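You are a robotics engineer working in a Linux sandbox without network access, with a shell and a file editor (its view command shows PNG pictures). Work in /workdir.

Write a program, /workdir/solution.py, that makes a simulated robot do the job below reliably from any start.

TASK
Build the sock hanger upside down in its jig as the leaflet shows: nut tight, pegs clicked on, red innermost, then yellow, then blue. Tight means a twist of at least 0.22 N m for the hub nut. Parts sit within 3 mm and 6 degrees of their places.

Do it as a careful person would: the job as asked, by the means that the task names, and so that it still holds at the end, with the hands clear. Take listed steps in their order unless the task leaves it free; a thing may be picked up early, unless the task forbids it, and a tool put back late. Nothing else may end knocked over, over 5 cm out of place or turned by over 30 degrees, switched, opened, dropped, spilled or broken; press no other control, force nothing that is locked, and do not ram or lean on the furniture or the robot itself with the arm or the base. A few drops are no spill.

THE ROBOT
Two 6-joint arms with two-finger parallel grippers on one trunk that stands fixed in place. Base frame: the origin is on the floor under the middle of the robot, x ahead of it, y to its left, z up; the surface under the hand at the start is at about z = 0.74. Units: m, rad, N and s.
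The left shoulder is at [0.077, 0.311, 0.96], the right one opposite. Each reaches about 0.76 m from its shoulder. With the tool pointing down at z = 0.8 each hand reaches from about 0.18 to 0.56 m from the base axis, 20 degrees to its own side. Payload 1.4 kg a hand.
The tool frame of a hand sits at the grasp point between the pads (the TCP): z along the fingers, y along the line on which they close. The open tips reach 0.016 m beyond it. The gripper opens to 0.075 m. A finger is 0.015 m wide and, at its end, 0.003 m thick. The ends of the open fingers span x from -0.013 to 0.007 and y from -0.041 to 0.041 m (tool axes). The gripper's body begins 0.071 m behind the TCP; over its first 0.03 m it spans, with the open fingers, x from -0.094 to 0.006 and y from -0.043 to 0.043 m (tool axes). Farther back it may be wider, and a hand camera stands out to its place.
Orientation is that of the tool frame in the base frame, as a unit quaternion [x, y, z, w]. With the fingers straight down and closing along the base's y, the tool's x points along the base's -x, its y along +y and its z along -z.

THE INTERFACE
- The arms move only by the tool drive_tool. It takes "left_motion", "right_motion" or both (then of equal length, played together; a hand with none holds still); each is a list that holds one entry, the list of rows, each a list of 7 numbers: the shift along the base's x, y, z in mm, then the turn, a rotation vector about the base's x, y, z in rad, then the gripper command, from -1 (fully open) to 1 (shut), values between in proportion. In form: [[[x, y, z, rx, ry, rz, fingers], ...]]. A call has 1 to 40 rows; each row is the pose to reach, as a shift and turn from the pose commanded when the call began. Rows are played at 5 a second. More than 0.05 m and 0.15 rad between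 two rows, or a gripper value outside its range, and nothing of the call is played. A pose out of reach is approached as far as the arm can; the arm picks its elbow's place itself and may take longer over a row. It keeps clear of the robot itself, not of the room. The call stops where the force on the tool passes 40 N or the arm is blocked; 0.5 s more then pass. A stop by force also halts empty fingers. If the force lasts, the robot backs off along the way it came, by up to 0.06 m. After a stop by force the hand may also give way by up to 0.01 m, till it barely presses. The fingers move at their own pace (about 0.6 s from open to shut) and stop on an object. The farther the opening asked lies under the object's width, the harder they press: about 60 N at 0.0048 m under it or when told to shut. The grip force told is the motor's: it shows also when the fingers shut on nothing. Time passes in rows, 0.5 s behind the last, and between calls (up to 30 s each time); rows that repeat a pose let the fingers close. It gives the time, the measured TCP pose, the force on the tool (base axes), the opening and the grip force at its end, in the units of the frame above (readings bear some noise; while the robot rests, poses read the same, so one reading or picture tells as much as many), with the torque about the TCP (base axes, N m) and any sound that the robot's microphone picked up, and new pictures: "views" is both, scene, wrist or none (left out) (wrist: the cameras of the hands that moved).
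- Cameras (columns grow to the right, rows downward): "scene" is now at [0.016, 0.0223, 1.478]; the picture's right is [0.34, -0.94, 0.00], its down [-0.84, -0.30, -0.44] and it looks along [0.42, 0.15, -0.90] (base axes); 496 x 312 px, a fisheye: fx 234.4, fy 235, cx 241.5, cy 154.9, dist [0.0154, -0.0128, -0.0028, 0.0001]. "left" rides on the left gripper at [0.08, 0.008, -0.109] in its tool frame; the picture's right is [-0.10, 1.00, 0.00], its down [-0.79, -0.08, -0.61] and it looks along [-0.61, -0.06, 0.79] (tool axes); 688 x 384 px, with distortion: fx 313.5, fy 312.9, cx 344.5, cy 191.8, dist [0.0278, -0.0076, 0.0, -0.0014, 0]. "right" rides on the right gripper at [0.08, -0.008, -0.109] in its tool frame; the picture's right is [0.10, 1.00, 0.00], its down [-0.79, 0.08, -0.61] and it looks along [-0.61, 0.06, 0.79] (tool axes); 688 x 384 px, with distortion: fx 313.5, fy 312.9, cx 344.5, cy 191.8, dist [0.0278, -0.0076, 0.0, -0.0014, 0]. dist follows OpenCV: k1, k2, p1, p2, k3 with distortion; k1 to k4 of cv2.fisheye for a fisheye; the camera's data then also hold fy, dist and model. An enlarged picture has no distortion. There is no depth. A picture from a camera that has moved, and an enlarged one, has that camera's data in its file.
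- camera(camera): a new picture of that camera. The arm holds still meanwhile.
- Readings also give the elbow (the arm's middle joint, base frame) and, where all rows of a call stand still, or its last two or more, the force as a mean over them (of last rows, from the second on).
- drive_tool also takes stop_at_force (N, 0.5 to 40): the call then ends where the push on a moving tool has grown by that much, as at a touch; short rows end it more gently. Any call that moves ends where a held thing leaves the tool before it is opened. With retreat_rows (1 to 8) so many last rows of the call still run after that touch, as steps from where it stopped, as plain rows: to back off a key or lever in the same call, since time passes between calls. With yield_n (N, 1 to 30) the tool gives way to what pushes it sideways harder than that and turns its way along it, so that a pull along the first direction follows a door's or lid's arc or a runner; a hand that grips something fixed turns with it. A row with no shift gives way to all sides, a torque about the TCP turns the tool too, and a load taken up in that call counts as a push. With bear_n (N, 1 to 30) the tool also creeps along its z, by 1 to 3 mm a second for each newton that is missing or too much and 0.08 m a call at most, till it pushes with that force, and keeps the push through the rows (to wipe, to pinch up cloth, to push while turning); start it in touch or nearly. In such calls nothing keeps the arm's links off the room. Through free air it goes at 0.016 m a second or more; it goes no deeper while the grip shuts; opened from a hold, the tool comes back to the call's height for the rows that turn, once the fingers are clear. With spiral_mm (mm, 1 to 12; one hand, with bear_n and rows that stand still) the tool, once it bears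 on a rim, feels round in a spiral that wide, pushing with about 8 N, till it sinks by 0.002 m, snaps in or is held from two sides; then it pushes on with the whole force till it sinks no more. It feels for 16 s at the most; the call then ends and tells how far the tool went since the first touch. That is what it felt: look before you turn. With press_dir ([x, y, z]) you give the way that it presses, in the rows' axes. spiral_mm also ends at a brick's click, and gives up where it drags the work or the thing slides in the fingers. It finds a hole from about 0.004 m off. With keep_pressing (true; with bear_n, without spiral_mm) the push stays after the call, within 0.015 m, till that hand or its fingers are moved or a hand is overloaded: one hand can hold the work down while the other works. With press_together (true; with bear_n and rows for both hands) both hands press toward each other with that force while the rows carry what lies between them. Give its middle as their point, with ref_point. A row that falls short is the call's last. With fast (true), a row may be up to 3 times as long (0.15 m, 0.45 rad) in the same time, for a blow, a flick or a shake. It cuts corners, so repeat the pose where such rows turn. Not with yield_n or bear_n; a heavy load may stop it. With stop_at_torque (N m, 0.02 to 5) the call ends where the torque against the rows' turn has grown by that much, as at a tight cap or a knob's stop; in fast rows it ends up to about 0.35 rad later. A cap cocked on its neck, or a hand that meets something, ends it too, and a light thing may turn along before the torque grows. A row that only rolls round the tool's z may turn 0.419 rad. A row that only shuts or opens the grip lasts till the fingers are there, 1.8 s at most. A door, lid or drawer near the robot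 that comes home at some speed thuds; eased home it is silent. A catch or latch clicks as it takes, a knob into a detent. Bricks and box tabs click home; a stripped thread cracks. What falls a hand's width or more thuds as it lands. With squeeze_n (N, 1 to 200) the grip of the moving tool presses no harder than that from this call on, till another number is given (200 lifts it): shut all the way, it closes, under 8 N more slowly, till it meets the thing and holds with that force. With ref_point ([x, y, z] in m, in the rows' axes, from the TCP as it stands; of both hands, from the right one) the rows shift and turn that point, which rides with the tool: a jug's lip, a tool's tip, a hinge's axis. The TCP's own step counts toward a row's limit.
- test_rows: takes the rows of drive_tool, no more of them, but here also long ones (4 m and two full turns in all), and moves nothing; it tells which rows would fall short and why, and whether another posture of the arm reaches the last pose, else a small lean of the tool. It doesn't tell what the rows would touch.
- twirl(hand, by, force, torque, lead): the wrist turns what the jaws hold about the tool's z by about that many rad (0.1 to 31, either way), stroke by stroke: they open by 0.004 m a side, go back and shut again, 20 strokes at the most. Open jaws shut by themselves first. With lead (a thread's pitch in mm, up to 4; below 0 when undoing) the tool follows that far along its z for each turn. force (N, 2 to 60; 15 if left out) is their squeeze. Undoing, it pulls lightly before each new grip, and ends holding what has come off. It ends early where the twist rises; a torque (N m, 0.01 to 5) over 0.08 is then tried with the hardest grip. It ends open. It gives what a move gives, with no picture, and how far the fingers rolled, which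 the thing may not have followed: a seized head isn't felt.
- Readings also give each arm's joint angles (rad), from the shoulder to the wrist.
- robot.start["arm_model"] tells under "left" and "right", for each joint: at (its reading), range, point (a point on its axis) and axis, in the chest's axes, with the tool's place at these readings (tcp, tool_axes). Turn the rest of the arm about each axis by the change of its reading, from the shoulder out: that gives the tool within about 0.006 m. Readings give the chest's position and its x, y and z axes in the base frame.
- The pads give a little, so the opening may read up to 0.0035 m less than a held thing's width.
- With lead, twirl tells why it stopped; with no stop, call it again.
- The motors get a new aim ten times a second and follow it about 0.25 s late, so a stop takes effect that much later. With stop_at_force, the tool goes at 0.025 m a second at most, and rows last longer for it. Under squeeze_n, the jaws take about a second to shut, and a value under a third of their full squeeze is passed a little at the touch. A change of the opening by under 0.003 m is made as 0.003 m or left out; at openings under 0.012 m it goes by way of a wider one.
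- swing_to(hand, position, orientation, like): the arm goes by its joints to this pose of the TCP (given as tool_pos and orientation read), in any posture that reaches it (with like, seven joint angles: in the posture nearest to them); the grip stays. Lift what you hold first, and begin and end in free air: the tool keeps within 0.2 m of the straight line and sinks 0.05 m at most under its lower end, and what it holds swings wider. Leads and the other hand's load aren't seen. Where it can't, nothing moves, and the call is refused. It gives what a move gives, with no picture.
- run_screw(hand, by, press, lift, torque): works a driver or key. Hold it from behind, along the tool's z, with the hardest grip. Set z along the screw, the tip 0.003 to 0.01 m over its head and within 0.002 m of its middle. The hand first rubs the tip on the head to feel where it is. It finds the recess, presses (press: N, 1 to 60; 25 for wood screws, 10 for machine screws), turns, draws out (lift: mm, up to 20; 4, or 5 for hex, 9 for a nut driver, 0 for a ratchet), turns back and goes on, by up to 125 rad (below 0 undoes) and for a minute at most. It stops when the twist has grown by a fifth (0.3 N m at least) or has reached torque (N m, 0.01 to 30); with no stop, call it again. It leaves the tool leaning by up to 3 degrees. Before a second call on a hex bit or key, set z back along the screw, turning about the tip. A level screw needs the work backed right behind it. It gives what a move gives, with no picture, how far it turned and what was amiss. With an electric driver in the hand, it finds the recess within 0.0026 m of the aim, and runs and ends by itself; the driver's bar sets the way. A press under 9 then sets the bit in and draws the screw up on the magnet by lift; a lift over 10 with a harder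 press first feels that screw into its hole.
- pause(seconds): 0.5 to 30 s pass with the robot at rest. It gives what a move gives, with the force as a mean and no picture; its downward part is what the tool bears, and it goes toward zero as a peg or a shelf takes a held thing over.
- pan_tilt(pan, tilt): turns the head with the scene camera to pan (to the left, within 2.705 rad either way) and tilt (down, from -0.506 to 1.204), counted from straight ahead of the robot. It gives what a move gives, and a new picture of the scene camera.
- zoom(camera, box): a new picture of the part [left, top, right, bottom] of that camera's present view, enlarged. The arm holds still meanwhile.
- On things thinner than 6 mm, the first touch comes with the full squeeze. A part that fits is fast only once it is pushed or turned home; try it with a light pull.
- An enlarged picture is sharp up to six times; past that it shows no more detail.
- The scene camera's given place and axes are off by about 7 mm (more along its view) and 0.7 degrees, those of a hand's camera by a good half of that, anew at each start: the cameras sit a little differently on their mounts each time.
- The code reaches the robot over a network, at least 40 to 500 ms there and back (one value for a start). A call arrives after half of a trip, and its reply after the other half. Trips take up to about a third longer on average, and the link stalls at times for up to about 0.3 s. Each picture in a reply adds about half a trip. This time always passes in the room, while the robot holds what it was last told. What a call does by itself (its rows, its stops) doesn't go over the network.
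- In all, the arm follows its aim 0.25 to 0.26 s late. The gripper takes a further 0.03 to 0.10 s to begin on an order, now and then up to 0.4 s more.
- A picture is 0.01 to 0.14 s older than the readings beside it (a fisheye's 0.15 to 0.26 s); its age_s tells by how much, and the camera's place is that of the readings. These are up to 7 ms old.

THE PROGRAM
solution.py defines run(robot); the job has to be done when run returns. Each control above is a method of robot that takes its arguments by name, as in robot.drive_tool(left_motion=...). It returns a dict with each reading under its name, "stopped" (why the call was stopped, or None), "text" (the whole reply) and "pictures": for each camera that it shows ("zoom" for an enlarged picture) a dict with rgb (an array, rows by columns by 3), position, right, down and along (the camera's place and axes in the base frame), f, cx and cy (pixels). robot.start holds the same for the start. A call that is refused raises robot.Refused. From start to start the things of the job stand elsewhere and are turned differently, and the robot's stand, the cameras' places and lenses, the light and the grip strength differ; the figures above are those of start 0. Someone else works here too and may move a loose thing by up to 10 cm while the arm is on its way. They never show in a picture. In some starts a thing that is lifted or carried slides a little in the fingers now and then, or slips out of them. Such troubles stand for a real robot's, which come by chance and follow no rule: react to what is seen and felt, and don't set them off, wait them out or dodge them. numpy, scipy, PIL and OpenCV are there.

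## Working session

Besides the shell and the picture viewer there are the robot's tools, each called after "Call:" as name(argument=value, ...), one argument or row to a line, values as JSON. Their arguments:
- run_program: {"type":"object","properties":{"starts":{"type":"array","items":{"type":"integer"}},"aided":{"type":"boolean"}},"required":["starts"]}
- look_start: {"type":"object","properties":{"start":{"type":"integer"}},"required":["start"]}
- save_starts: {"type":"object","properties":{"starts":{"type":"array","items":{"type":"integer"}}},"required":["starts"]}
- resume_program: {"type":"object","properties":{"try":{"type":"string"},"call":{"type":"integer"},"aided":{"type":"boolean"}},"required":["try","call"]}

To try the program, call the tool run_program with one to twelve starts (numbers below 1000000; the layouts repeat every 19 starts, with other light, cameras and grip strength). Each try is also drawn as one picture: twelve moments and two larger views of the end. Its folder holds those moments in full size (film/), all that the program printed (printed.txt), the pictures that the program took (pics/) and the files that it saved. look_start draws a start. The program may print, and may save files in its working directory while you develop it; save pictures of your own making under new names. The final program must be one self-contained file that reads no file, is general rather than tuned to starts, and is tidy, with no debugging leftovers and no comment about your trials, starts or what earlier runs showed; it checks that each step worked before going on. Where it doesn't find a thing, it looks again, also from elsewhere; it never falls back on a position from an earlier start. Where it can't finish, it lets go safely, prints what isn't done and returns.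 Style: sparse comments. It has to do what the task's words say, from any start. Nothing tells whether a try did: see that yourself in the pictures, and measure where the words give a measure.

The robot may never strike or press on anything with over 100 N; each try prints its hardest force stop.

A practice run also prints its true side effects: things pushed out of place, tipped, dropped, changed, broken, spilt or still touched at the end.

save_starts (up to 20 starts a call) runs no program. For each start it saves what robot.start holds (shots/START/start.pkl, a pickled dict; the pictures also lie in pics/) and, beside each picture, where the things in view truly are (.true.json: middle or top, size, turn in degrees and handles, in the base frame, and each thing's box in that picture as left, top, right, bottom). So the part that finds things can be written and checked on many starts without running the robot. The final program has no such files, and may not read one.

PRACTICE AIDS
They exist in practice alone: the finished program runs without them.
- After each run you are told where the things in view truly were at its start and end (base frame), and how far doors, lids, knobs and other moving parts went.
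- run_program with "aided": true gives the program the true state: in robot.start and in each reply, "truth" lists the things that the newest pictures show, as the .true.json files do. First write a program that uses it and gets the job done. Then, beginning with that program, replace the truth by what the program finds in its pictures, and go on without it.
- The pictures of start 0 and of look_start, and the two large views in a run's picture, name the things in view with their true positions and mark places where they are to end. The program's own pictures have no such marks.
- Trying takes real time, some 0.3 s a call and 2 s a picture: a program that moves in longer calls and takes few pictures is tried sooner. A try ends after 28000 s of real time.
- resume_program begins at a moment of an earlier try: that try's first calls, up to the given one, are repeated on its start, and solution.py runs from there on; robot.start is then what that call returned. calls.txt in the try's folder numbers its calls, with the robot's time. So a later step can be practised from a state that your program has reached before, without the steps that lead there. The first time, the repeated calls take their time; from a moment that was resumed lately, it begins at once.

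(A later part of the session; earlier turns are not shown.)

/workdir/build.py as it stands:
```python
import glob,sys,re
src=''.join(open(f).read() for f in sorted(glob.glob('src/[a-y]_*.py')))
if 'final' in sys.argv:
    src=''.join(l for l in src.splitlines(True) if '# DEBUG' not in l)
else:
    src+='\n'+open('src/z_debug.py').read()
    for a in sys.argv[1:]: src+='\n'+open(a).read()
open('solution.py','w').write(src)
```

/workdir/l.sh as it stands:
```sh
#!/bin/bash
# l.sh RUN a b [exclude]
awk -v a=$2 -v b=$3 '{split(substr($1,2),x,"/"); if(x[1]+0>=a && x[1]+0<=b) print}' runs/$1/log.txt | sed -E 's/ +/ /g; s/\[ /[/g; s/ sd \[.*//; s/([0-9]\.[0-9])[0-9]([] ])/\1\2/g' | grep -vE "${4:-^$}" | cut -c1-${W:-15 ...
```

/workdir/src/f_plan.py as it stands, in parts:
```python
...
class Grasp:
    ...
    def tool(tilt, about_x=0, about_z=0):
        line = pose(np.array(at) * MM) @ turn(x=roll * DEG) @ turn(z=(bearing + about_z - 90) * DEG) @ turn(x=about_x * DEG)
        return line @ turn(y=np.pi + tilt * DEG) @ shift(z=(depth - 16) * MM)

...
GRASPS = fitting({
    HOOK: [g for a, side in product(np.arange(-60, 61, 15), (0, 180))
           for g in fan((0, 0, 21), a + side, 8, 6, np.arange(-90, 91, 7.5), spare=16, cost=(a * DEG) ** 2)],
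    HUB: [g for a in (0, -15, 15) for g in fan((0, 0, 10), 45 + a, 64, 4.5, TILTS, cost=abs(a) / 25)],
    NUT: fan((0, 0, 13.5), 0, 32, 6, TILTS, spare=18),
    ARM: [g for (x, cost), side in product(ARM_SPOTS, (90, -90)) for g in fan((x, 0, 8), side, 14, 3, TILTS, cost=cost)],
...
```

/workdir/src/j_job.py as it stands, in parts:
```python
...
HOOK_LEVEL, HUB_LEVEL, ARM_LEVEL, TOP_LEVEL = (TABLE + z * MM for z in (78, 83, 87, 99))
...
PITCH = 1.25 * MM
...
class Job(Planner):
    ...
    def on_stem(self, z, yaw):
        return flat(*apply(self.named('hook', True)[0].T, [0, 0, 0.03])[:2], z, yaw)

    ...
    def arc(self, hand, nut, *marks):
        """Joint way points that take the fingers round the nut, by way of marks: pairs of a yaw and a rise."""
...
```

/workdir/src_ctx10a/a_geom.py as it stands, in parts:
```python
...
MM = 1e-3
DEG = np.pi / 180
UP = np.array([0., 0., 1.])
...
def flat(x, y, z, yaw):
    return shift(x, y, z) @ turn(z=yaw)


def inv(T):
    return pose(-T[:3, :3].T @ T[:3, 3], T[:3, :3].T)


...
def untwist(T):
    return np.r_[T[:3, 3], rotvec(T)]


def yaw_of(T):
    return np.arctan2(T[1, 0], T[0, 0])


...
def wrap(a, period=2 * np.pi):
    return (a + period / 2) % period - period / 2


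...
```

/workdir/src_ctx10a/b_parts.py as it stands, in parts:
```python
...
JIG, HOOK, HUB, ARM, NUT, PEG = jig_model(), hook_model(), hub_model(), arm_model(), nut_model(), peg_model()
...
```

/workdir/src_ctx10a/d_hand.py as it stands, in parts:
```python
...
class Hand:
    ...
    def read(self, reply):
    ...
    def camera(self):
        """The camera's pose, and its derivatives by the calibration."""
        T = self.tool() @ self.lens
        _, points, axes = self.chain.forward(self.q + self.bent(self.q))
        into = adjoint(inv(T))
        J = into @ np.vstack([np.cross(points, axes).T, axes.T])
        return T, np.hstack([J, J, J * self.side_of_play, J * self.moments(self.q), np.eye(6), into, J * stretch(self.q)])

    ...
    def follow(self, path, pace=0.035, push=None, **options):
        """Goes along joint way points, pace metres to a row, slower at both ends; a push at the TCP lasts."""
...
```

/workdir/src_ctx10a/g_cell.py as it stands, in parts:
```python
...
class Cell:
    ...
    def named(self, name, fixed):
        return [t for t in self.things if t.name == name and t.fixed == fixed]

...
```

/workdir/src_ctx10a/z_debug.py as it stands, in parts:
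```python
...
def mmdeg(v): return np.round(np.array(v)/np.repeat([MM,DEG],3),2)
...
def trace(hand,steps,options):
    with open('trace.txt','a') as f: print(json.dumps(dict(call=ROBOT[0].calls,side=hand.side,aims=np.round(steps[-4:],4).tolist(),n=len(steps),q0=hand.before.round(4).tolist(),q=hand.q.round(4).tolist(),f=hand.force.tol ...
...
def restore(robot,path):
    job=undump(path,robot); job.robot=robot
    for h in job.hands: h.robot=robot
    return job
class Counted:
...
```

View /workdir/runs/038_start78/pics/278_right.png

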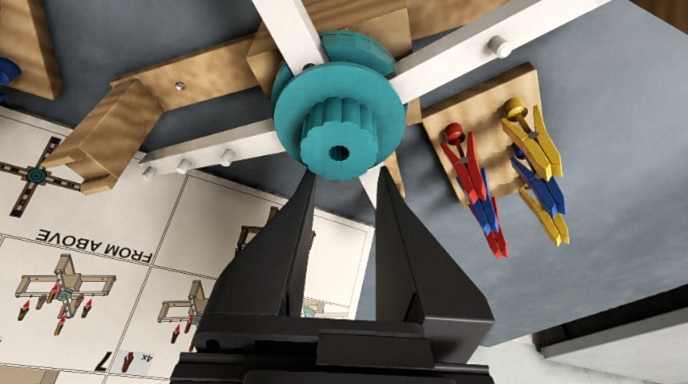

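View /workdir/runs/038_start78/film/00_470s.png

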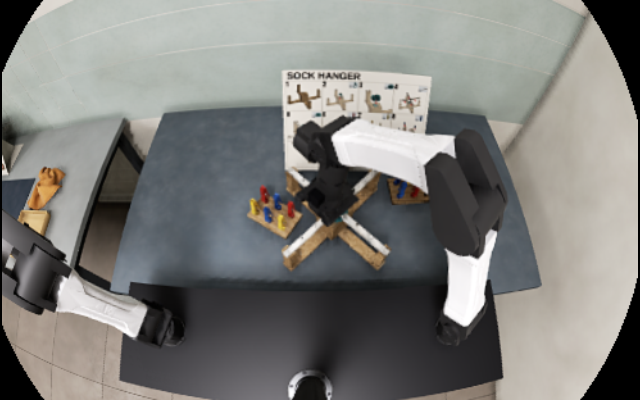

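```bash
cd /workdir && cat t/s78.py; cat src/z_debug.py | head -90; grep -n "^240 " runs/036_start78/trace.txt | cut -c1-300; sed -n 236,244p runs/036_start78/calls.txt
```

```text
def run(robot):
    robot=Counted(robot,239); D='/workdir/runs/036_start78/'
    j=restore(robot,D+'state_218.pkl')
    hand=[h for h in j.hands if h.side=='right'][0]
    tr={t['call']:t for t in map(json.loads,open(D+'trace.txt'))}
    hand.read(robot.start); hand.aim=np.array(tr[239]['aims'][-1]); hand.grip=1.0; hand.held=None
    print(hand.q,hand.opening,robot.start['clock'],tr[239]['t'])
    def tell(tag):
        robot.camera(camera='right')
        print(tag,'|'.join(f"{t['name'][-3:]} {t['centre'][2]*1000:.0f} y{t['yaw']:.0f} t{t['tilt']}" for t in robot.truth if t['name'].split()[-1] in('arm','hook','hub','nut')))
    tell('start')
    nut=j.named('nut',False)[0]
    g=min(GRASPS[NUT],key=lambda g:np.linalg.norm(g.T[:3,3]/MM-[0,1.31,23.41])); nut.grasp=g
    T=hand.tool()@inv(g.T); yaw=yaw_of(T)
    nut.T=flat(*(T@shift(.0012,-.0001))[:3,3],0)
    play=hand.play
    def pieces(aims,**o):
        for k in range(0,len(aims),3):
            s=play(aims[k:k+3],**o)
            now=yaw_of(hand.tool()@inv(g.T))
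            print(k,s,round((yaw-now)/DEG),mmdeg(untwist(inv(flat(*nut.T[:3,3],now))@hand.tool()@inv(g.T)))[:3],hand.opening,hand.reply['right_finger_force'],hand.reply['right_wrist_torque'][2],end='')
            tell('')
    hand.play=pieces
    hand.follow(j.arc(hand,nut,(yaw,0),(yaw-np.pi,-PITCH/2)),0.033,push=-2.5*UP,stop_at_torque=.1)
import pickle,json,time,os
np.set_printoptions(precision=2, suppress=True, linewidth=200)
def mmdeg(v): return np.round(np.array(v)/np.repeat([MM,DEG],3),2)
CAP=[7800]; DROPS={}; SHOWN=[0]; ROBOT=[None]; T_REAL=time.time()
def overlay(picture,camera,bodies):
    im=picture.rgb[:,:,::-1].copy()
    ws=[b.weight for b in bodies]
    for b in bodies: b.weight=1
    for b,e,w in zip(bodies,edge_points(picture,camera,bodies),ws):
        b.weight=w
        if not len(e): continue
        M=b.in_camera(camera); d=e[:,3:6]*e[:,6:]*.25
        for p,q in zip(picture.project(apply(M,e[:,:3]-d)),picture.project(apply(M,e[:,:3]+d))):
            cv2.line(im,tuple((p*16).astype(int)),tuple((q*16).astype(int)),(0,255,0) if b.cov is not None else (255,0,255) if w else (200,200,0),1,cv2.LINE_AA,4)
    return im
def _ids():
    ids={id(m):k for k,m in dict(JIG=JIG,HOOK=HOOK,HUB=HUB,ARM=ARM,NUT=NUT,PEG=PEG,RACK=RACK,PALM=PALM).items()}
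    ids.update({id(m):f'F{k}' for k,m in FINGERS.items()})
    ids.update({id(k):'K'+n for n,k in KINDS.items()})
    return ids
def dump(o,path):
    ids=_ids()
    class P(pickle.Pickler):
        def persistent_id(s,o):
            if isinstance(o,type) and globals().get(o.__name__) is o and o.__module__==Job.__module__: return 'C'+o.__name__
            if isinstance(o,Counted): return 'ROBOT0'
            if isinstance(o,Picture): return 'P%d'%getattr(o,'index',-1)
            if isinstance(o,dict) and 'pictures' in o: return 'D%f'%o.get('clock',0)
            return ids.get(id(o))
    with open(path,'wb') as f: P(f).dump(o)
def undump(path,robot=None,pic=lambda k:k):
    class U(pickle.Unpickler):
        def persistent_load(s,k):
            if k=='ROBOT0': return robot
            if k in globals(): return globals()[k]
            return KINDS[k[1:]] if k[0]=='K' else FINGERS[int(k[1:])] if k[0]=='F' else pic(int(k[1:])) if k[0]=='P' else {'clock':float(k[1:])} if k[0]=='D' else globals()[k[1:]]
    return U(open(path,'rb')).load()
def show(picture,camera,bodies,name):
    SHOWN[0]+=1
    os.makedirs('d',exist_ok=True)
    dump((picture,camera,bodies),f'd/{SHOWN[0]:03d}.pkl')
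def log(*a):
    with open('log.txt','a') as f: print(f'[{ROBOT[0].calls if ROBOT[0] else 0}/{SHOWN[0]}]',*a,file=f)
def trace(hand,steps,options):
    with open('trace.txt','a') as f: print(json.dumps(dict(call=ROBOT[0].calls,side=hand.side,aims=np.round(steps[-4:],4).tolist(),n=len(steps),q0=hand.before.round(4).tolist(),q=hand.q.round(4).tolist(),f=hand.force.tolist(),tq=hand.reply[hand.side+'_wrist_torque'],grip=hand.grip,op=hand.opening,t=hand.reply['clock'],o=str(options),held=hand.held.name if hand.held else '',by=__import__('sys')._getframe(2).f_code.co_name)),file=f)
def truth(thing=None,near=None):
    L=[t for t in ROBOT[0].truth if thing is None or thing.name.split()[-1] in t['name'].split()[-1]]
    if not L: return ''
    c=apply(thing.T,thing.model.centre) if near is None else near
    t=min(L,key=lambda t:np.linalg.norm(t['centre']-c)); return f"TRUE {t['centre']} yaw {t['yaw']} tilt {t['tilt']} mine {np.round(c*1000,1)}"
def save(job,name):
    dump(job,f'state_{name}.pkl'); log('SAVED',name,'call',job.robot.calls,'sim',job.robot.clock,'real',round(time.time()-T_REAL),'cpu',round(time.process_time()))
def restore(robot,path):
    job=undump(path,robot); job.robot=robot
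    for h in job.hands: h.robot=robot
    return job
class Counted:
    def __init__(s,r,calls=0): s.r=r; s.calls=calls; s.start=r.start; s.Refused=r.Refused; s.truth=[]; s.clock=0; s.pics=0; ROBOT[0]=s
    def __getattr__(s,k):
        f=getattr(s.r,k)
        def g(**a):
            if time.time()-T_REAL>CAP[0]: CAP[0]+=400; raise Hopeless('debug time cap')
            x=f(**a); s.calls+=1; s.clock=x.get('clock',s.clock)
            if x.get('truth'): s.truth=x['truth']['things'] if isinstance(x['truth'],dict) else x['truth']
            for p in x.get('pictures',{}).values(): p['index']=s.pics; s.pics+=1; open('npics','w').write(str(s.pics))
            t=[l for l in x.get('text','').split('\n') if l and not l.startswith(('clock','left_','right_','chest','head','left joints','right joints'))]
            if t and k not in ('camera','zoom','pan_tilt'): log('    TEXT',k,t)
            return x
        return g
def show_survey(survey,things):
    im=overlay(survey.view,survey.camera,[Body(t.model,t.T) for t in things])
    cv2.imwrite(f'survey_{ROBOT[0].calls}.jpg',im)
def last_look(job):
    job.robot.pan_tilt(pan=0.0,tilt=1.05)
    p=Picture(job.robot.camera(camera='scene')['pictures']['scene']); u,v=p.project(apply(inv(p.told),job.jig.T[:3,3]+.11*UP))[0].astype(int).tolist()
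    cv2.imwrite('end.jpg',job.robot.zoom(camera='scene',box=[u-65,v-60,u+65,v+60])['pictures']['zoom']['rgb'][:,:,::-1])
    save(job,'end')
def keep_views(kind,views,spot):
    dump((kind,[(v.pictures,v.camera,v.hiders,v.evidence.astype(np.float16),v.ray,v.marks) for v in views],spot),f'views_{ROBOT[0].calls}.pkl')
def mishap(job,hand):
    thing=hand.held; plan=DROPS.get(thing.name)
    if not plan or getattr(thing,'seen_by_test',0) or (thing.model is PEG and lean_of(thing.T)>.1) or (thing.model is PEG and thing.T[2,3]<TABLE+.008): return
    if not plan.pop(0): return
    rng=np.random.default_rng(job.robot.calls)
    job.back_off(hand,np.r_[rng.normal(0,.004,2),rng.uniform(0,.045)])
    log('TESTDROP',thing.name,hand.tool()[:3,3]/MM)
    hand.held=None; hand.set_grip(min(FULL_OPEN,thing.grasp.width+.008)); job.back_off(hand,.04*UP)
    raise Lost('test drop')
236 467.7 s drive_tool
237 468.8 s drive_tool
238 470.0 s drive_tool
239 472.2 s drive_tool
240 481.7 s drive_tool
241 482.5 s swing_to
242 483.5 s drive_tool
243 484.7 s drive_tool
244 490.7 s drive_tool
```

```bash
cd /workdir && cat src/h_hold.py
```

```text
# ---------------------------------------------------------------- picking up and putting down

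def in_frame(cov, frame, T):
    """A covariance of the pose T, given along the axes of another frame."""
    return moved_spread(cov, inv(T) @ frame)


def draw_from(rng, cov, scale=1.0):
    return twist(scale * rng.multivariate_normal(np.zeros(6), cov))


def surprise(T, prior, cov):
    v = untwist(inv(prior) @ T)
    return v @ np.linalg.solve(cov, v)


def slipping(thing, mm, degrees):
    """How a held thing may have shifted: it slides along the pads, and a round one rolls between them."""
    cov = in_frame(spread(mm, 0.3, mm, 0.5, degrees, 0.5), shift(z=0.009), thing.in_hand)
    return cov + spread(0, 0, 0, 0, 0, min(2 * degrees, 20) * (thing.model in (HOOK, HUB)))


class Handler(Cell):
    def look(self, hand, subjects, movers, close=None, rough=False):
        """Fits the camera, the subjects (bodies that stand for the movers) and what the hand holds to new pictures."""
        pictures = [hand.picture()]
        expected, cov = hand.camera()[0], hand.camera_spread()
        if close is not None:
            pictures.append(hand.picture(apply(inv(expected), close), 2.6))
        bodies = subjects + [self.structure(*movers), self.fingers(hand, weight=0), self.others(hand.tool()[:3, 3], *movers)]
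        held = self.find_held(hand, pictures, expected, bodies) if hand.held else None
        bodies += [held] if held else []
        best, rng, scores = None, np.random.default_rng(0), []
        for attempt in range(12):
            scale = min(1, 0.5 * max(0, attempt - 1))
            camera = expected @ draw_from(rng, cov, 1.5 * scale)
            for b in subjects:
                b.T = b.prior @ draw_from(rng, b.cov, scale)
                if rough:
                    self.slide_body(pictures[0], camera, bodies, b, 45)
            if rough or attempt:
                camera = fit(pictures[:1], camera, 2 * cov, bodies, (24, 18, 12, 9), expected)[0]
            camera, seen_cov = fit(pictures, camera, cov, bodies, (10, 7, 5, 4, 3, 3), expected)
            shown = [b for b in bodies if b.seen > 15]
            scores.append(sum((b.match - 0.3) * b.seen for b in shown) - 0.3 * surprise(camera, expected, cov))
            if scores[-1] == max(scores):
                best = camera, seen_cov, [dict(vars(b)) for b in bodies]
            if all(b.match > 0.62 for b in shown) or sum(s > 0.97 * max(scores) for s in scores) > 2:
                break
        camera, seen_cov, states = best
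        for b, state in zip(bodies, states):
            vars(b).update(state)
        log('  look', mmdeg(untwist(inv(expected) @ camera)), ' '.join(f'{b.match:.2f}/{b.seen:.0f}' for b in bodies if b.weight), attempt,  # DEBUG
            *[mmdeg(untwist(inv(b.prior) @ b.T)) for b in subjects])  # DEBUG
        for p in pictures: show(p, camera, bodies, 'look')  # DEBUG
        if sum((b.match - 0.48) * b.seen for b in bodies if not b.rides) > 0:
            hand.learn(camera, seen_cov)
        if held:
            log('    held', mmdeg(untwist(inv(hand.held.in_hand) @ hand.lens @ held.T)), 'sd', mmdeg(np.sqrt(np.diag(held.post))))  # DEBUG
            hand.held.in_hand = hand.lens @ held.T
        return pictures, camera, bodies

    def slide_body(self, picture, camera, bodies, body, span):
        """Shifts a body, level, to where its edges fit best."""
        centre = np.mean([apply(body.T @ T, m.centre) for m, T in body.parts], axis=0)
        ray = camera[:3, :3] @ apply(inv(camera @ slide(picture, camera, bodies, [body], span)), centre)
        body.T = pose(camera[:3, 3] + ray * (centre[2] - camera[2, 3]) / ray[2] - centre) @ body.T

    def find_held(self, hand, pictures, camera, bodies):
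        """The held thing as a body that rides with the camera; it is searched for if it has slid."""
        thing = hand.held
        rng, found = np.random.default_rng(0), []
        for attempt in range(25):
            size = min(attempt, 6)
            body = Body(thing.model, inv(hand.lens) @ thing.in_hand, slipping(thing, 1 + 1.5 * size, 2 + 3 * size), rides=True)
            around = [body, self.fingers(hand, weight=0)]
            if attempt:
                body.T = body.prior @ draw_from(rng, body.cov, 0.7 * (attempt > 1))
                fit(pictures[:1], camera, np.eye(6), around, (30, 22, 16, 12, 9))
            fit(pictures, camera, np.eye(6), around, (10, 7, 5, 4, 3))
            odd = np.sqrt(surprise(body.T, body.prior, slipping(thing, 5, 10)))
            score = body.match * body.seen / (body.seen + 8) - 0.03 * odd
            found.append((score + 0.25 * (attempt == 0), body))
            if score > 0.55:
                break
        else:
            body = max(found, key=lambda f: f[0])[1]
        if attempt: log('    slid?', attempt, round(body.match, 2), round(found[0][1].match, 2))  # DEBUG
        return body

    def find_loose(self, hand, thing, rough):
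        """Looks at a thing from close by; a peg in a rack is found by way of its rack."""
        group = [t for t in self.things if thing.stand and thing.stand in (t, t.stand)] or [thing]
        centre = np.mean([apply(t.T, t.model.centre) for t in group], axis=0)
        level = thing.stand or thing.kind.at_rest(thing.T) is not None
        frame = pose(np.r_[centre[:2], TABLE] if level else centre)
        doubt = spread(*[10 if rough else 2] * 2, *((0.3, 0.2, 0.2) if level else (1, 2, 2)), 3 if rough else 2)
        body = Body([(t.model, inv(frame) @ t.T) for t in group], frame, doubt)
        pictures, camera, bodies = self.look(hand, [body], group, rough=rough)
        if body.match < 0.45 and (rough or body.seen > 15):
            raise Lost(f'the {thing.name} is not where it was')
        for t in group:
            t.T = body.T @ inv(frame) @ t.T
        if rough and thing.model is ARM and lean_of(thing.T) < 0.3:
            self.check_arm(thing, body.match, pictures[0], camera, bodies[2:])

    def check_arm(self, arm, match, picture, camera, around):
        """An arm looks much the same end for end, or shifted by a stud."""
        def merit(T, edges):
            hole = apply(inv(camera) @ T, circle(4, 12, ARM_HOLE, n=4) * MM)
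            shown = picture.holds(picture.project(hole), 10).all() and unhidden(hole, placed(around, camera)).all()
            return edges + shown * np.clip(hole_darkness(picture, camera, T) - 0.65, -0.1, 0.15)

        rivals = [Body(ARM, arm.T @ shift(x=x * MM) @ turn(z=a), spread(8, 1, 1, 0.3, 0.3, 0.3))
                  for x, a in product(range(-90, 91, 15), (0, np.pi))]
        for rival in rivals:
            fit([picture], camera, EXACT, [rival] + around, (12, 7, 4))
        best = max(rivals, key=lambda b: (merit(b.T, b.match) - 0.4) * b.seen)
        if np.linalg.norm(untwist(inv(arm.T) @ best.T) * [1, 1, 1, 0.1, 0.1, 0.1]) > 6 * MM \
                and merit(best.T, best.match) > merit(arm.T, match) + 0.05:
            log('  RIVAL', mmdeg(untwist(inv(arm.T) @ best.T)), best.match, match)  # DEBUG
            arm.T = best.T
            raise Trouble('an arm lies otherwise than it seemed')

    def move(self, hand, *goals, pace=0.015):
        path = hand.line(*goals)
        if path is None:
            raise Trouble('a pose is out of reach')
        if hand.follow(path, pace):
            raise Lost(f'the {hand.side} arm was stopped on its way')

    def way_in(self, hand, thing, grasp):
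        way = station(hand, self.room(thing), thing.T, grasp, thing.model, slack=0)
        if way is None:
            raise Trouble(f'the {thing.name} cannot be taken as planned')
        return way[1]

    def approach(self, hand, thing, grasp):
        """Comes over the thing, looking first from a height at which nothing can be in the way."""
        hover, points = pose(self.way_in(hand, thing, grasp)) @ thing.T @ grasp.T, hand_skin(grasp.opening)
        lack, room = max(0, TABLE + CRUISE - apply(hover, points)[:, 2].min()), self.room()
        low = hand.solve(hover, slack=-0.1)
        lookouts = hand.solve(hover @ shift(z=lack / hover[2, 2]), slack=0.02), hand.shifted(low, lack * UP)
        self.go(hand, next((q for q in lookouts if q is not None and trunk_gap(hand, q, points) > 4 * MM
                            and room.depth(apply(hand.tool(q), points), CLOSE) < 0), low))
        self.find_loose(hand, thing, True)
        hover = pose(self.way_in(hand, thing, grasp)) @ thing.T @ grasp.T
        if np.linalg.norm(hover[:3, 3] - hand.tool()[:3, 3]) > 0.04:
            self.go(hand, hand.solve(hover, slack=-0.1))
            self.find_loose(hand, thing, False)

    def reach(self, hand, thing, grasp):
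        """Brings the open fingers around a thing; returns the way back."""
        hand.grip = 1 - 2 * grasp.opening / FULL_OPEN
        self.approach(hand, thing, grasp)
        away = self.way_in(hand, thing, grasp)
        self.move(hand, pose(away - 0.008 * unit(away)) @ thing.T @ grasp.T, thing.T @ grasp.T)
        log('  down', mmdeg(untwist(inv(thing.T @ grasp.T) @ hand.tool())))  # DEBUG
        for _ in range(3):
            hand.align(np.eye(4), thing.T @ grasp.T, (1.5, 1.0, 1.3, 2, 2, 2), 6)
            self.find_loose(hand, thing, False)
            miss = untwist(inv(thing.T @ grasp.T) @ hand.tool())
            log('  at grasp', mmdeg(miss), hand.nudges)  # DEBUG
            if np.abs(miss[:3]).max() < (2.5 if grasp.cost < 2 else 1.6) * MM:
                break
        return away

    def pick(self, hand, thing, grasp):
        away = self.reach(hand, thing, grasp)
        hand.set_grip(0)
        off = untwist(inv(hand.tool()) @ thing.T @ grasp.T) * [1, 0, 1, 0, 1, 0]
        log('  gripped', hand.opening / MM, mmdeg(off))  # DEBUG
        if abs(hand.opening + 1.2 * MM - grasp.width) > 3.5 * MM:
            hand.set_grip(grasp.opening)
            self.back_off(hand, away)
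            raise Lost(f'the {thing.name} was not caught')
        self.things.remove(thing)
        thing.grasp, thing.in_hand, thing.stand = grasp.seated, twist(off) @ inv(grasp.seated.T), None
        hand.held = thing
        self.back_off(hand, away)
        mishap(self, hand)  # DEBUG

    def carry(self, hand, goal):
        self.go(hand, hand.solve(goal @ inv(hand.held.in_hand), slack=0))

    def peephole(self, hand, hover, spot):
        """The nearest pose to the hovering one from which neither the hand nor its load hides the spot."""
        thing, room = hand.held, self.room()
        points = np.vstack([hand_skin(hand.opening), apply(thing.in_hand, SKINS[thing.model])])
        marks = spot + np.vstack([circle(5, 0, n=6), circle(5, -9, n=6)]) * MM
        for far, way, rise in product((0, 0.012, 0.024, 0.036, 0.05), np.arange(8) * np.pi / 4, (0, 0.02)):
            T = shift(far * np.cos(way), far * np.sin(way), rise) @ hover
            tool = T @ inv(thing.in_hand)
            back = inv(tool @ hand.lens)
            X = apply(back, marks)
            hiders = [(thing.model, back @ T)] + [(m, back @ tool @ offset) for m, offset in hand.parts()]
            if (np.abs(X[:, :2] / X[:, 2:]) < (0.9, 0.56)).all() and unhidden(X, hiders).all() \
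                    and room.depth(apply(tool, points), CLOSE) < 0 and hand.solve(tool, hand.q) is not None:
                return T
        return hover

    def aim_at(self, hand, goal, mouth, lift, gap, tolerance):
        """Holds the thing's mouth a gap over where it will engage, on the arc along which the shoulder lowers it.

        Returns whether it got there by a small correction."""
        target = shift(z=lift) @ goal @ pose(mouth)
        way = hand.sinking(target[:3, 3])[0]
        frame = pose(target[:3, 3] - gap * way, turn(*np.cross(UP, -unit(way)))[:3, :3] @ goal[:3, :3])
        point = hand.held.in_hand @ pose(mouth, goal[:3, :3].T @ frame[:3, :3])
        before = untwist(inv(frame) @ hand.tool() @ point)
        if np.linalg.norm(before[:2]) > 8 * MM:
            self.move(hand, shift(z=0.008) @ frame @ inv(point), frame @ inv(point), pace=0.012)
        elif np.linalg.norm(before[:3]) > 5 * MM:
            self.move(hand, frame @ inv(point), pace=0.012)
        arrived = hand.align(point, frame, tolerance, 10)
        log('  aim', mmdeg(before), '->', mmdeg(untwist(inv(frame) @ hand.tool() @ point)), hand.nudges)  # DEBUG
        return arrived and np.abs(before / np.repeat([MM, DEG], 3) / tolerance).max() < 4

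    def offset(self, hand, goal):
        return untwist(inv(goal) @ hand.tool() @ hand.held.in_hand)

    def height(self, hand, goal, mouth):
        return apply(hand.tool() @ hand.held.in_hand, mouth)[2] - apply(goal, mouth)[2]

    def sink(self, hand, goal, mouth, height):
        """Lowers the held thing by the shoulder alone till its mouth is so high over the goal, or meets something."""
        q = hand.q.copy()
        q[1] += hand.sinking(apply(hand.tool() @ hand.held.in_hand, mouth))[1] * (self.height(hand, goal, mouth) - height)
        rest, push = hand.leading(np.zeros(6)), hand.leading(np.eye(6)[1])
        first = hand.q + rest + 0.8 * (push - rest)
        hand.play([first + (q + push - first) * k / 4 for k in (0, 1, 2, 3, 4, 4)])
        log('  sunk', mmdeg(self.offset(hand, goal)), hand.force)  # DEBUG

    def press(self, hand, goal, mouth, height, force):
        hand.push(shift(z=height) @ goal @ inv(hand.held.in_hand), apply(goal, mouth), -force * UP)
        log('  pressed', force, mmdeg(self.offset(hand, goal)), hand.force)  # DEBUG
        return self.height(hand, goal, mouth)

    def let_go(self, hand):
        thing = hand.held
        hand.relax()
        thing.T, hand.held = hand.tool() @ thing.in_hand, None
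        self.things.append(thing)
        hand.set_grip(thing.grasp.opening)

    def lay_down(self, hand, T, away):
        thing = hand.held
        self.carry(hand, pose(away) @ T)
        self.look(hand, [], [], apply(hand.tool(), [0, 0, 0.02]))
        lack = TABLE + MM - apply(T @ inv(thing.in_hand), hand_skin(hand.opening))[:, 2].min()
        T = shift(z=max(0, lack)) @ T
        self.move(hand, shift(z=4 * MM) @ T @ inv(thing.in_hand))
        hand.align(thing.in_hand, shift(z=3 * MM) @ T, (4, 4, 3, 2, 2, 2), 2)
        self.press(hand, T, inv(thing.in_hand)[:3, 3], 0, 1)
        self.let_go(hand)
        self.back_off(hand, away)
```

```bash
cd /workdir && python3 - <<'E'
import json
for l in open('runs/036_start78/trace.txt'):
    t=json.loads(l)
    if 237<=t['call']<=250: print(t['call'],t['by'],t['n'],t['aims'][-1],t['q0'],t['q'],t['op'],t['t'],t['o'])
E
./l.sh 036_start78 218 262 CREPT | cut -c1-220
```

```text
237 relax 2 [0.7287, 0.4846, 1.6289, 0.9789, 1.464, -1.6348] [0.729, 0.486, 1.6332, 0.9794, 1.4643, -1.6341] [0.7297, 0.4863, 1.6328, 0.9802, 1.4649, -1.6327] 0.0304 468.8 {}
238 set_grip 2 [0.7287, 0.4846, 1.6289, 0.9789, 1.464, -1.6348] [0.7297, 0.4863, 1.6328, 0.9802, 1.4649, -1.6327] [0.7297, 0.4863, 1.6328, 0.9802, 1.4649, -1.6327] 0.0504 470.0 {}
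239 set_grip 2 [0.7287, 0.4846, 1.6289, 0.9789, 1.464, -1.6348] [0.7297, 0.4863, 1.6328, 0.9802, 1.4649, -1.6327] [0.7299, 0.4862, 1.6333, 0.9791, 1.4649, -1.6325] 0.0312 472.2 {'squeeze_n': 14}
240 follow 40 [0.6122, 0.4832, 1.6399, 0.956, 1.744, 1.2711] [0.7299, 0.4862, 1.6333, 0.9791, 1.4649, -1.6325] [0.6569, 0.5381, 1.5427, 0.824, 1.6315, 0.2404] 0.0328 481.7 {'stop_at_torque': 0.1}
242 relax 2 [0.658, 0.5355, 1.5378, 0.8236, 1.6339, 0.2466] [0.6583, 0.5369, 1.5421, 0.8241, 1.6342, 0.2474] [0.6568, 0.537, 1.5421, 0.819, 1.6351, 0.2474] 0.0 483.5 {}
243 set_grip 2 [0.658, 0.5355, 1.5378, 0.8236, 1.6339, 0.2466] [0.6568, 0.537, 1.5421, 0.819, 1.6351, 0.2474] [0.6592, 0.5378, 1.5407, 0.8202, 1.6374, 0.2482] 0.05 484.7 {'squeeze_n': 200}
244 follow 27 [0.728, 0.4812, 1.63, 0.9851, 1.467, -1.6388] [0.6592, 0.5378, 1.5407, 0.8202, 1.6374, 0.2482] [0.7267, 0.4827, 1.6348, 0.9858, 1.4628, -1.6391] 0.05 490.7 {}
247 set_grip 2 [0.728, 0.4812, 1.63, 0.9851, 1.467, -1.6388] [0.7267, 0.4827, 1.6348, 0.9858, 1.4628, -1.6391] [0.7271, 0.4829, 1.635, 0.9847, 1.4644, -1.639] 0.03 493.9 {'squeeze_n': 14}
248 follow 40 [0.614, 0.4834, 1.6389, 0.9574, 1.7446, 1.2711] [0.7271, 0.4829, 1.635, 0.9847, 1.4644, -1.639] [0.622, 0.4955, 1.6203, 0.9318, 1.7259, 1.2356] 0.0296 508.2 {'stop_at_torque': 0.1}
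249 follow 3 [0.6123, 0.4777, 1.6477, 0.9729, 1.7493, 1.4136] [0.622, 0.4955, 1.6203, 0.9318, 1.7259, 1.2356] [0.6219, 0.4918, 1.6262, 0.9527, 1.7349, 1.3974] 0.0296 509.4 {'stop_at_torque': 0.1}
250 relax 2 [0.6216, 0.4903, 1.6218, 0.9521, 1.7346, 1.3968] [0.6219, 0.4918, 1.6262, 0.9527, 1.7349, 1.3974] [0.6239, 0.4922, 1.6257, 0.9505, 1.7345, 1.3994] 0.0296 510.4 {}
[218/61] look [-0.3 -0.2 -0.6 0.0 -0. 0.0] 0.82/415 0.77/806 0 [-0.6 0.7 0.5 0.1 0.1 0.0]
[218/63] PLACED arm [-0.6 0.7 0.5 0.1 0.1 0.0] 0.8 415 
[218/63] SAVED 218 call 218 sim 433.4 real 881 cpu 75
[218/63] MOUNT nut right from [367.1 -227.1] to [374.2 -58.4] costs 0.1 1.9 at [-0. 1.3 23.4] tilt 8
[220/63] look [0.0 0.4 -0.3 -0.1 -0.0 0.0] 0.82/103 0.80/735 0 [0.1 0.1 -0.0 -0.0 0. 0.0]
[222/64] look [-0.3 0.0 -0.6 -0.0 -0.0 0.0] 0.82/123 0.79/491 0 [-0.0 -0.2 0.0 -0.0 0. 0.0]
[223/65] down [-0.1 0.1 0.8 -0.0 -0.1 -0.0]
[224/65] look [-0.2 0.0 -0.0 -0.0 0.0 -0. ] 0.85/128 0.79/331 0 [-0.0 -0.3 -0.0 -0.0 0. 0.0]
[224/66] at grasp [-0.6 0.2 0.6 -0.1 -0.1 -0.0] 0
[225/66] gripped 30.4 [0.5 -0. -0.6 0. 0.1 0. ]
[229/66] look [-0.5 0.6 0.6 0.0 0.1 -0.0] 0.60/57 0.84/439 0.75/394 0.75/420 0.83/86 0.90/124 0.80/408 0.76/311 2 [0.1 0.1 0. -0.0 0.0 0.0] [-0.4 0.0 
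[229/68] held [0.0 0.1 0.2 0.0 0.0 0.0]
[231/68] aim [11.7 -14.0 32.8 0.0 0.1 -0.1] -> [-0.6 -0.5 0.7 -0.3 0.2 -1.6] 1
[233/68] look [0.5 -0.3 -0.4 0.0 -0.0 0.1] 0.00/0 0.82/203 0.82/281 0.77/281 0.85/92 0.78/83 0.82/537 0.77/401 0 [0. 0. 0. 0. 0. 0.] [-0.0 0.0 0. 0.0 
[233/70] held [-0.0 0.0 0.0 -0.0 0.0 0.0]
[234/70] aim [-0.1 0.0 2.7 -0.4 0.1 -1.7] -> [0.2 0.0 -1.0 -0.4 -0.4 -1.8] 1
[235/70] sunk [1. -0.2 7.9 -0.0 -1.4 -1.9 ] [-3.3 -2.9 1. ]
[236/70] pressed 2 [-1.2 0.1 7.3 0.0 0.2 -0.1] [5.6 4.7 3.4]
[240/70] TEXT drive_tool ['stopped in row 27 (right hand): the held thing left the tool; the commanded pose is now the measured one']
[240/70] STOP stopped in row 27 (right hand): the held thing left the tool; the commanded pose is now the measured one []
[241/70] stroke 112 opening 0.0206 [4.0 -19.9 3.3 -3.5 -0.7 -0.0]
[246/70] look [-0.1 0.9 0.0 0.2 0.0 -0.0] 0.74/445 0.39/1449 2 [0.1 -0.0 0.8 -0.1 -0.1 0.2]
[246/72] nut z 7.6 
[249/72] stroke 180 opening 0.0296 [0.4 -0.2 -0.4 -0.4 -0.0 -0. ]
[255/72] stroke 180 opening 0.0292 [-0.2 -0.0 2.9 -0.3 -0.2 -0. ]
[261/72] stroke 180 opening 0.0292 [-0.5 1.3 1.8 -0.0 -0.1 -0. ]
```

```bash
cd /workdir && cat > t/s78c.py <<'E'
def run(robot):
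    robot=Counted(robot,239); D='/workdir/runs/036_start78/'
    j=restore(robot,D+'state_218.pkl')
    hand=[h for h in j.hands if h.side=='right'][0]
    tr={t['call']:t for t in map(json.loads,open(D+'trace.txt'))}
    hand.read(robot.start); hand.aim=np.array(tr[239]['aims'][-1]); hand.grip=1.0; hand.held=None
    def tell(tag):
        robot.camera(camera='right')
        print(tag,hand.opening,hand.reply['right_finger_force'],'|'.join(f"{t['name'][-3:]} {np.round(np.array(t['centre'])*1000)} y{t['yaw']:.0f} t{t['tilt']}" for t in robot.truth if t['name'].split()[-1] in('arm','hook','hub','nut')))
    nut=j.named('nut',False)[0]
    g=min(GRASPS[NUT],key=lambda g:np.linalg.norm(g.T[:3,3]/MM-[0,1.31,23.41])); nut.grasp=g
    T=hand.tool()@inv(g.T); yaw=yaw_of(T)
    nut.T=j.on_stem(min(T[2,3],TOP_LEVEL+8*MM),0)
    play=hand.play
    def part(aims,**o):
        print(len(aims),aims[39],tr[240]['aims'][-1])
        s=play(aims[:NROWS],**o)
        now=yaw_of(hand.tool()@inv(g.T))
        print(s,round(wrap(yaw-now)/DEG),mmdeg(untwist(inv(flat(*nut.T[:3,3],now))@hand.tool()@inv(g.T))))
        tell('')
    hand.play=part
    hand.follow(j.arc(hand,nut,(yaw,0),(yaw-np.pi,-PITCH/2)),0.033,push=-2.5*UP,stop_at_torque=.1)
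NROWS=40
np.set_printoptions(precision=4)
E
python3 build.py t/s78c.py
```

```text
(no output)
```

Call:
resume_program(
  try="036_start78",
  call=239,
  aided=true,
)

```text
start 78: the program crashed; ended at 472 s after 0 calls; force stops 0; side effects: hanger nut is still touched; picture: runs/039_start78/film.png
truly, at the start (base frame, m): hanger hook middle [0.21, 0.095, 0.751], turned -6.0 degrees; hanger hub middle [0.269, -0.081, 0.747], turned -6.0 degrees; hanger arm middle [0.452, 0.271, 0.75], turned -1.0 degrees; hanger arm middle [0.214, -0.301, 0.75], turned -80.0 degrees; hanger arm middle [0.307, 0.376, 0.75], turned -164.0 degrees; hanger arm middle [0.416, -0.609, 0.75], turned 97.0 degrees; hub nut middle [0.364, -0.234, 0.75], turned 120.0 degrees; hanger peg middle [0.442, 0.122, 0.791], turned -32.0 degrees; hanger peg middle [0.502, -0.303, 0.791], turned 3.0 degrees; hanger peg middle [0.455, -0.261, 0.791], turned 3.0 degrees; hanger peg middle [0.396, 0.047, 0.791], turned -32.0 degrees; hanger peg middle [0.46, -0.349, 0.791], turned 3.0 degrees; hanger peg middle [0.381, 0.109, 0.791], turned -32.0 degrees; hanger peg middle [0.505, -0.347, 0.791], turned 3.0 degrees; hanger peg middle [0.358, 0.071, 0.791], turned -32.0 degrees; hanger peg middle [0.5, -0.259, 0.791], turned 3.0 degrees
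truly, at the end (base frame, m): hanger hub middle [0.373, -0.065, 0.831], turned -44.0 degrees; hanger arm middle [0.437, -0.002, 0.838], turned 44.0 degrees; hanger arm middle [0.437, -0.128, 0.838], turned -46.0 degrees; hanger arm middle [0.309, -0.001, 0.838], turned 134.0 degrees; hanger arm middle [0.31, -0.128, 0.838], turned -135.0 degrees; hub nut middle [0.374, -0.065, 0.856], turned -150.0 degrees; hanger peg middle [0.442, 0.122, 0.791], turned -32.0 degrees; hanger peg middle [0.455, -0.261, 0.791], turned 3.0 degrees; hanger peg middle [0.396, 0.047, 0.791], turned -32.0 degrees; hanger peg middle [0.381, 0.109, 0.791], turned -32.0 degrees; hanger peg middle [0.358, 0.071, 0.791], turned -32.0 degrees; hanger peg middle [0.457, -0.305, 0.791], turned 3.0 degrees; hanger peg middle [0.404, 0.146, 0.791], turned -32.0 degrees; hanger peg middle [0.419, 0.085, 0.791], turned -32.0 degrees; pin board middle [0.4, 0.097, 0.751], turned -122.0 degrees; hanger leaflet middle [0.65, -0.138, 0.873], turned -91.0 degrees
Traceback (most recent call last):
  File "solution.py", line 2550, in run
    hand.follow(j.arc(hand,nut,(yaw,0),(yaw-np.pi,-PITCH/2)),0.033,push=-2.5*UP,stop_at_torque=.1)
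    ~~~~~~~~~~~^^^^^^^^^^^^^^^^^^^^^^^^^^^^^^^^^^^^^^^^^^^^^^^^^^^^^^^^^^^^^^^^^^^^^^^^^^^^^^^^^^^
  File "solution.py", line 731, in follow
    return self.play(aims + aims[-1:], **options)
           ~~~~~~~~~^^^^^^^^^^^^^^^^^^^^^^^^^^^^^
  File "solution.py", line 2544, in part
    print(len(aims),aims[39],tr[240]['aims'][-1])
                    ~~~~^^^^
IndexError: list index out of range
```

```bash
cd /workdir && sed -i "s/print(len(aims),aims\[39\],tr\[240\]\['aims'\]\[-1\])/print(len(aims),aims[-5:-2],tr[240]['aims'][-1])/" t/s78c.py && python3 build.py t/s78c.py
```

```text
(no output)
```

Call:
resume_program(
  try="036_start78",
  call=239,
  aided=true,
)

```text
start 78: the program ran to its end; ended at 484 s after 3 calls; force stops 0; side effects: hanger nut is still touched; picture: runs/040_start78/film.png
truly, at the start (base frame, m): hanger hook middle [0.21, 0.095, 0.751], turned -6.0 degrees; hanger hub middle [0.269, -0.081, 0.747], turned -6.0 degrees; hanger arm middle [0.452, 0.271, 0.75], turned -1.0 degrees; hanger arm middle [0.214, -0.301, 0.75], turned -80.0 degrees; hanger arm middle [0.307, 0.376, 0.75], turned -164.0 degrees; hanger arm middle [0.416, -0.609, 0.75], turned 97.0 degrees; hub nut middle [0.364, -0.234, 0.75], turned 120.0 degrees; hanger peg middle [0.442, 0.122, 0.791], turned -32.0 degrees; hanger peg middle [0.502, -0.303, 0.791], turned 3.0 degrees; hanger peg middle [0.455, -0.261, 0.791], turned 3.0 degrees; hanger peg middle [0.396, 0.047, 0.791], turned -32.0 degrees; hanger peg middle [0.46, -0.349, 0.791], turned 3.0 degrees; hanger peg middle [0.381, 0.109, 0.791], turned -32.0 degrees; hanger peg middle [0.505, -0.347, 0.791], turned 3.0 degrees; hanger peg middle [0.358, 0.071, 0.791], turned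 -32.0 degrees; hanger peg middle [0.5, -0.259, 0.791], turned 3.0 degrees
truly, at the end (base frame, m): hanger hub middle [0.373, -0.065, 0.831], turned -47.0 degrees; hanger arm middle [0.438, -0.003, 0.838], turned 44.0 degrees; hanger arm middle [0.436, -0.129, 0.838], turned -45.0 degrees; hanger arm middle [0.31, -0.001, 0.838], turned 135.0 degrees; hanger arm middle [0.309, -0.128, 0.838], turned -135.0 degrees; hub nut middle [0.373, -0.065, 0.856], turned 31.0 degrees; hanger peg middle [0.442, 0.122, 0.791], turned -32.0 degrees; hanger peg middle [0.502, -0.303, 0.791], turned 3.0 degrees; hanger peg middle [0.455, -0.261, 0.791], turned 3.0 degrees; hanger peg middle [0.396, 0.047, 0.791], turned -32.0 degrees; hanger peg middle [0.46, -0.349, 0.791], turned 3.0 degrees; hanger peg middle [0.381, 0.109, 0.791], turned -32.0 degrees; hanger peg middle [0.358, 0.071, 0.791], turned -32.0 degrees; hanger peg middle [0.5, -0.259, 0.791], turned 3.0 degrees; hanger peg middle [0.457, -0.305, 0.791], turned 3.0 degrees; hanger peg middle [0.404, 0.146, 0.791], turned -32.0 degrees
24 [array([0.6169, 0.4915, 1.6331, 0.939 , 1.738 , 1.136 ]), array([0.6142, 0.4859, 1.6418, 0.9538, 1.7453, 1.2784]), array([0.613 , 0.4821, 1.6477, 0.9642, 1.7487, 1.3734])] [0.6122, 0.4832, 1.6399, 0.956, 1.744, 1.2711]
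None 180 [-0.09 -1.29 -0.65 -0.54  0.06  0.  ]
 0.031 8.6 hub [373. -65. 831.] y-47 t0|arm [438.  -3. 838.] y44 t0|arm [ 436. -129.  838.] y-45 t0|arm [310.  -1. 838.] y135 t0|arm [ 309. -128.  838.] y-135 t0|nut [373. -65. 856.] y31 t0
```

```bash
cd /workdir && sed -n 1,200p src/b_parts.py | grep -v '^$' | tail -130; wc -l src/*.py
```

```text
# ---------------------------------------------------------------- the parts (in mm, z up from their feet)
def jig_model():
    solids = [box(-175, 175, -15.9, 15.9, 0, 9), box(-15.9, 15.9, -175, 175, 0, 9), box(-38, 38, -30, 30, 0, 9)]
    for q in (0, 2):
        cheek = prism([(4.15, 9), (30, 9), (30, 78), (6.5, 78), (4.15, 74.8)], 0, -38, 38)
        solids += [spun(s, q) for s in (cheek, box(28.9, 38, -4.15, 4.15, 9, 74.8), box(-11.6, 11.6, 20.1, 30, 78, 83))]
    rail = np.array([(8.1, 86.5), (13.85, 86.5), (13.85, 95), (10.35, 95), (8.1, 90.9)])
    for q in range(4):
        solids.append(spun(box(150.4, 170, -13.85, 13.85, 9, 86.5), q))
        solids += [spun(prism(rail * [s, 1], 0, 150.4, 170), q) for s in (1, -1)]
    return Model(solids, step=3)
def hook_model():
    b = np.arange(12) * np.pi / 6
    rings = [np.c_[(24 + 3.45 * np.cos(b)) * np.sin(t), 3.45 * np.sin(b), -36 + (24 + 3.45 * np.cos(b)) * np.cos(t)]
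             for t in np.linspace(0.41, 5.23, 14)]
    bend = np.vstack([rings[0], np.c_[np.zeros(12), 3.45 * np.sin(b), -11.8 + 3.45 * np.cos(b)]])
    solids = [box(-13.6, 13.6, -13.6, 13.6, 0, 4.8), lathe([(4, 4.8), (4, 32), (3, 33)], n=16),
              lathe([(3.45, 0), (3.45, -14.3)], n=16), bend] + [np.vstack(rings[i:i + 2]) for i in range(13)]
    return Model(solids, step=2)
def hub_model():
    def sector(w, z):
        a = np.linspace(np.arcsin(w / 32), np.arccos(w / 32), 7)
        return np.r_[np.c_[32 * np.cos(a), 32 * np.sin(a), np.full(7, z)], [[w, w, z]]]
    solids = [lathe([(32, 0), (32, 4)], n=48), lathe([(8.6, 4), (8.6, 15.1)])]
    for q in range(4):
        solids.append(spun(np.vstack([sector(7.6, 4), sector(7.6, 13), sector(8.95, 15.1)]), q))
        solids.append(spun(lathe([(3, 4), (3, 13.1), (2.1, 14)], HUB_PIN, 0, 12), q))
    return Model(solids, [(circle(4.55, 15.1), UP)], step=2)
def arm_model():
    solids = [box(-80, 80, -7, 7, 0, 12)] + [lathe([(2.95, 12), (2.95, 20.2), (2.2, 21)], x, 0, 12) for x in STUDS]
    return Model(solids, [(circle(3.45, 12, ARM_HOLE, 0, 16), UP)], step=2)
def nut_model():
    solids = [lathe([(29, 0), (29, 3)], n=48), lathe([(16, 3), (16, 20)], n=32)]
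    return Model(solids, [(circle(4.2, 20), UP)], step=2)
def peg_model():
    solids = [lathe([(6.9, 0), (6.9, 12.3)], n=16), box(-1.5, 1.5, -2.8, 2.8, 12.3, 44.2)]
    for q in (0, 2):
        solids.append(spun(prism([(9.5, 16.8), (12.3, 16.8), (7.3, 44.2), (1.3, 44.2)], 1, -5.9, 5.9), q))
        solids.append(spun(prism([(0, 44.2), (7.3, 44.2), (6.35, 66), (3.95, 74.1), (0, 69.8)], 1, -5.9, 5.9), q))
    solids.append(lathe([(3.25, -6.35), (3.25, 6.35)], n=12)[:, [0, 2, 1]] + [0, 0, 43.3])
    return Model([s * 1.008 for s in solids], step=2)
def finger_model(side):
    levels = [(16, 5.9, -4.7, 0, 2.8), (4.3, 6, -15.2, 0, 4.8), (-11, 6.1, -29, 0.8, 7.5), (-25, 6, -41.6, 1.7, 13.2),
              (-39.7, 6, -56.3, 1.6, 19.4), (-51, 6.2, -89.4, 2.1, 23.8), (-60.4, 3.2, -91.7, 2.5, 25.1)]
    cuts = [box(back, front, side * inner, side * outer, z, z)[::2] for z, front, back, inner, outer in levels]
    return Model([np.vstack(cuts[k:k + 2]) for k in range(len(cuts) - 1)], step=2, dark=True)
STUDS, ARM_HOLE, HUB_PIN = (-20, 25, 70), -68, 22
JIG, HOOK, HUB, ARM, NUT, PEG = jig_model(), hook_model(), hub_model(), arm_model(), nut_model(), peg_model()
RACK = Model([box(-41.8, 41.8, -65.8, 65.8, 0, 14)], step=3)
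RACK_PLACES = [shift(x * 22.5 * MM, y * 44 * MM, 14 * MM) for x in (-1, 1) for y in (-1, 0, 1)]
FINGERS = {1: finger_model(1), -1: finger_model(-1)}
PALM = Model([box(-94, 7, -45, 45, -85, -60), lathe([(31, -85), (31, -175)], -44, 0, 12),
              box(-94, -70, -20, 20, -103, -85)], step=8)
TRUNK = np.array([[(-90, -450, 795), (160, 450, 857)], [(-90, -80, 700), (95, 80, 1600)],
                  [(-90, 245, 862), (115, 355, 1010)], [(-90, -355, 862), (115, -245, 1010)]]) * MM
LEDGE = Model([box(-90, 160, -420, 420, 860, 872)], step=100)
   263 src/a_geom.py
    74 src/b_parts.py
   141 src/c_fit.py
   353 src/d_hand.py
   287 src/e_find.py
   226 src/f_plan.py
   200 src/g_cell.py
   258 src/h_hold.py
   145 src/i_search.py
   491 src/j_job.py
    88 src/z_debug.py
  2526 total
```

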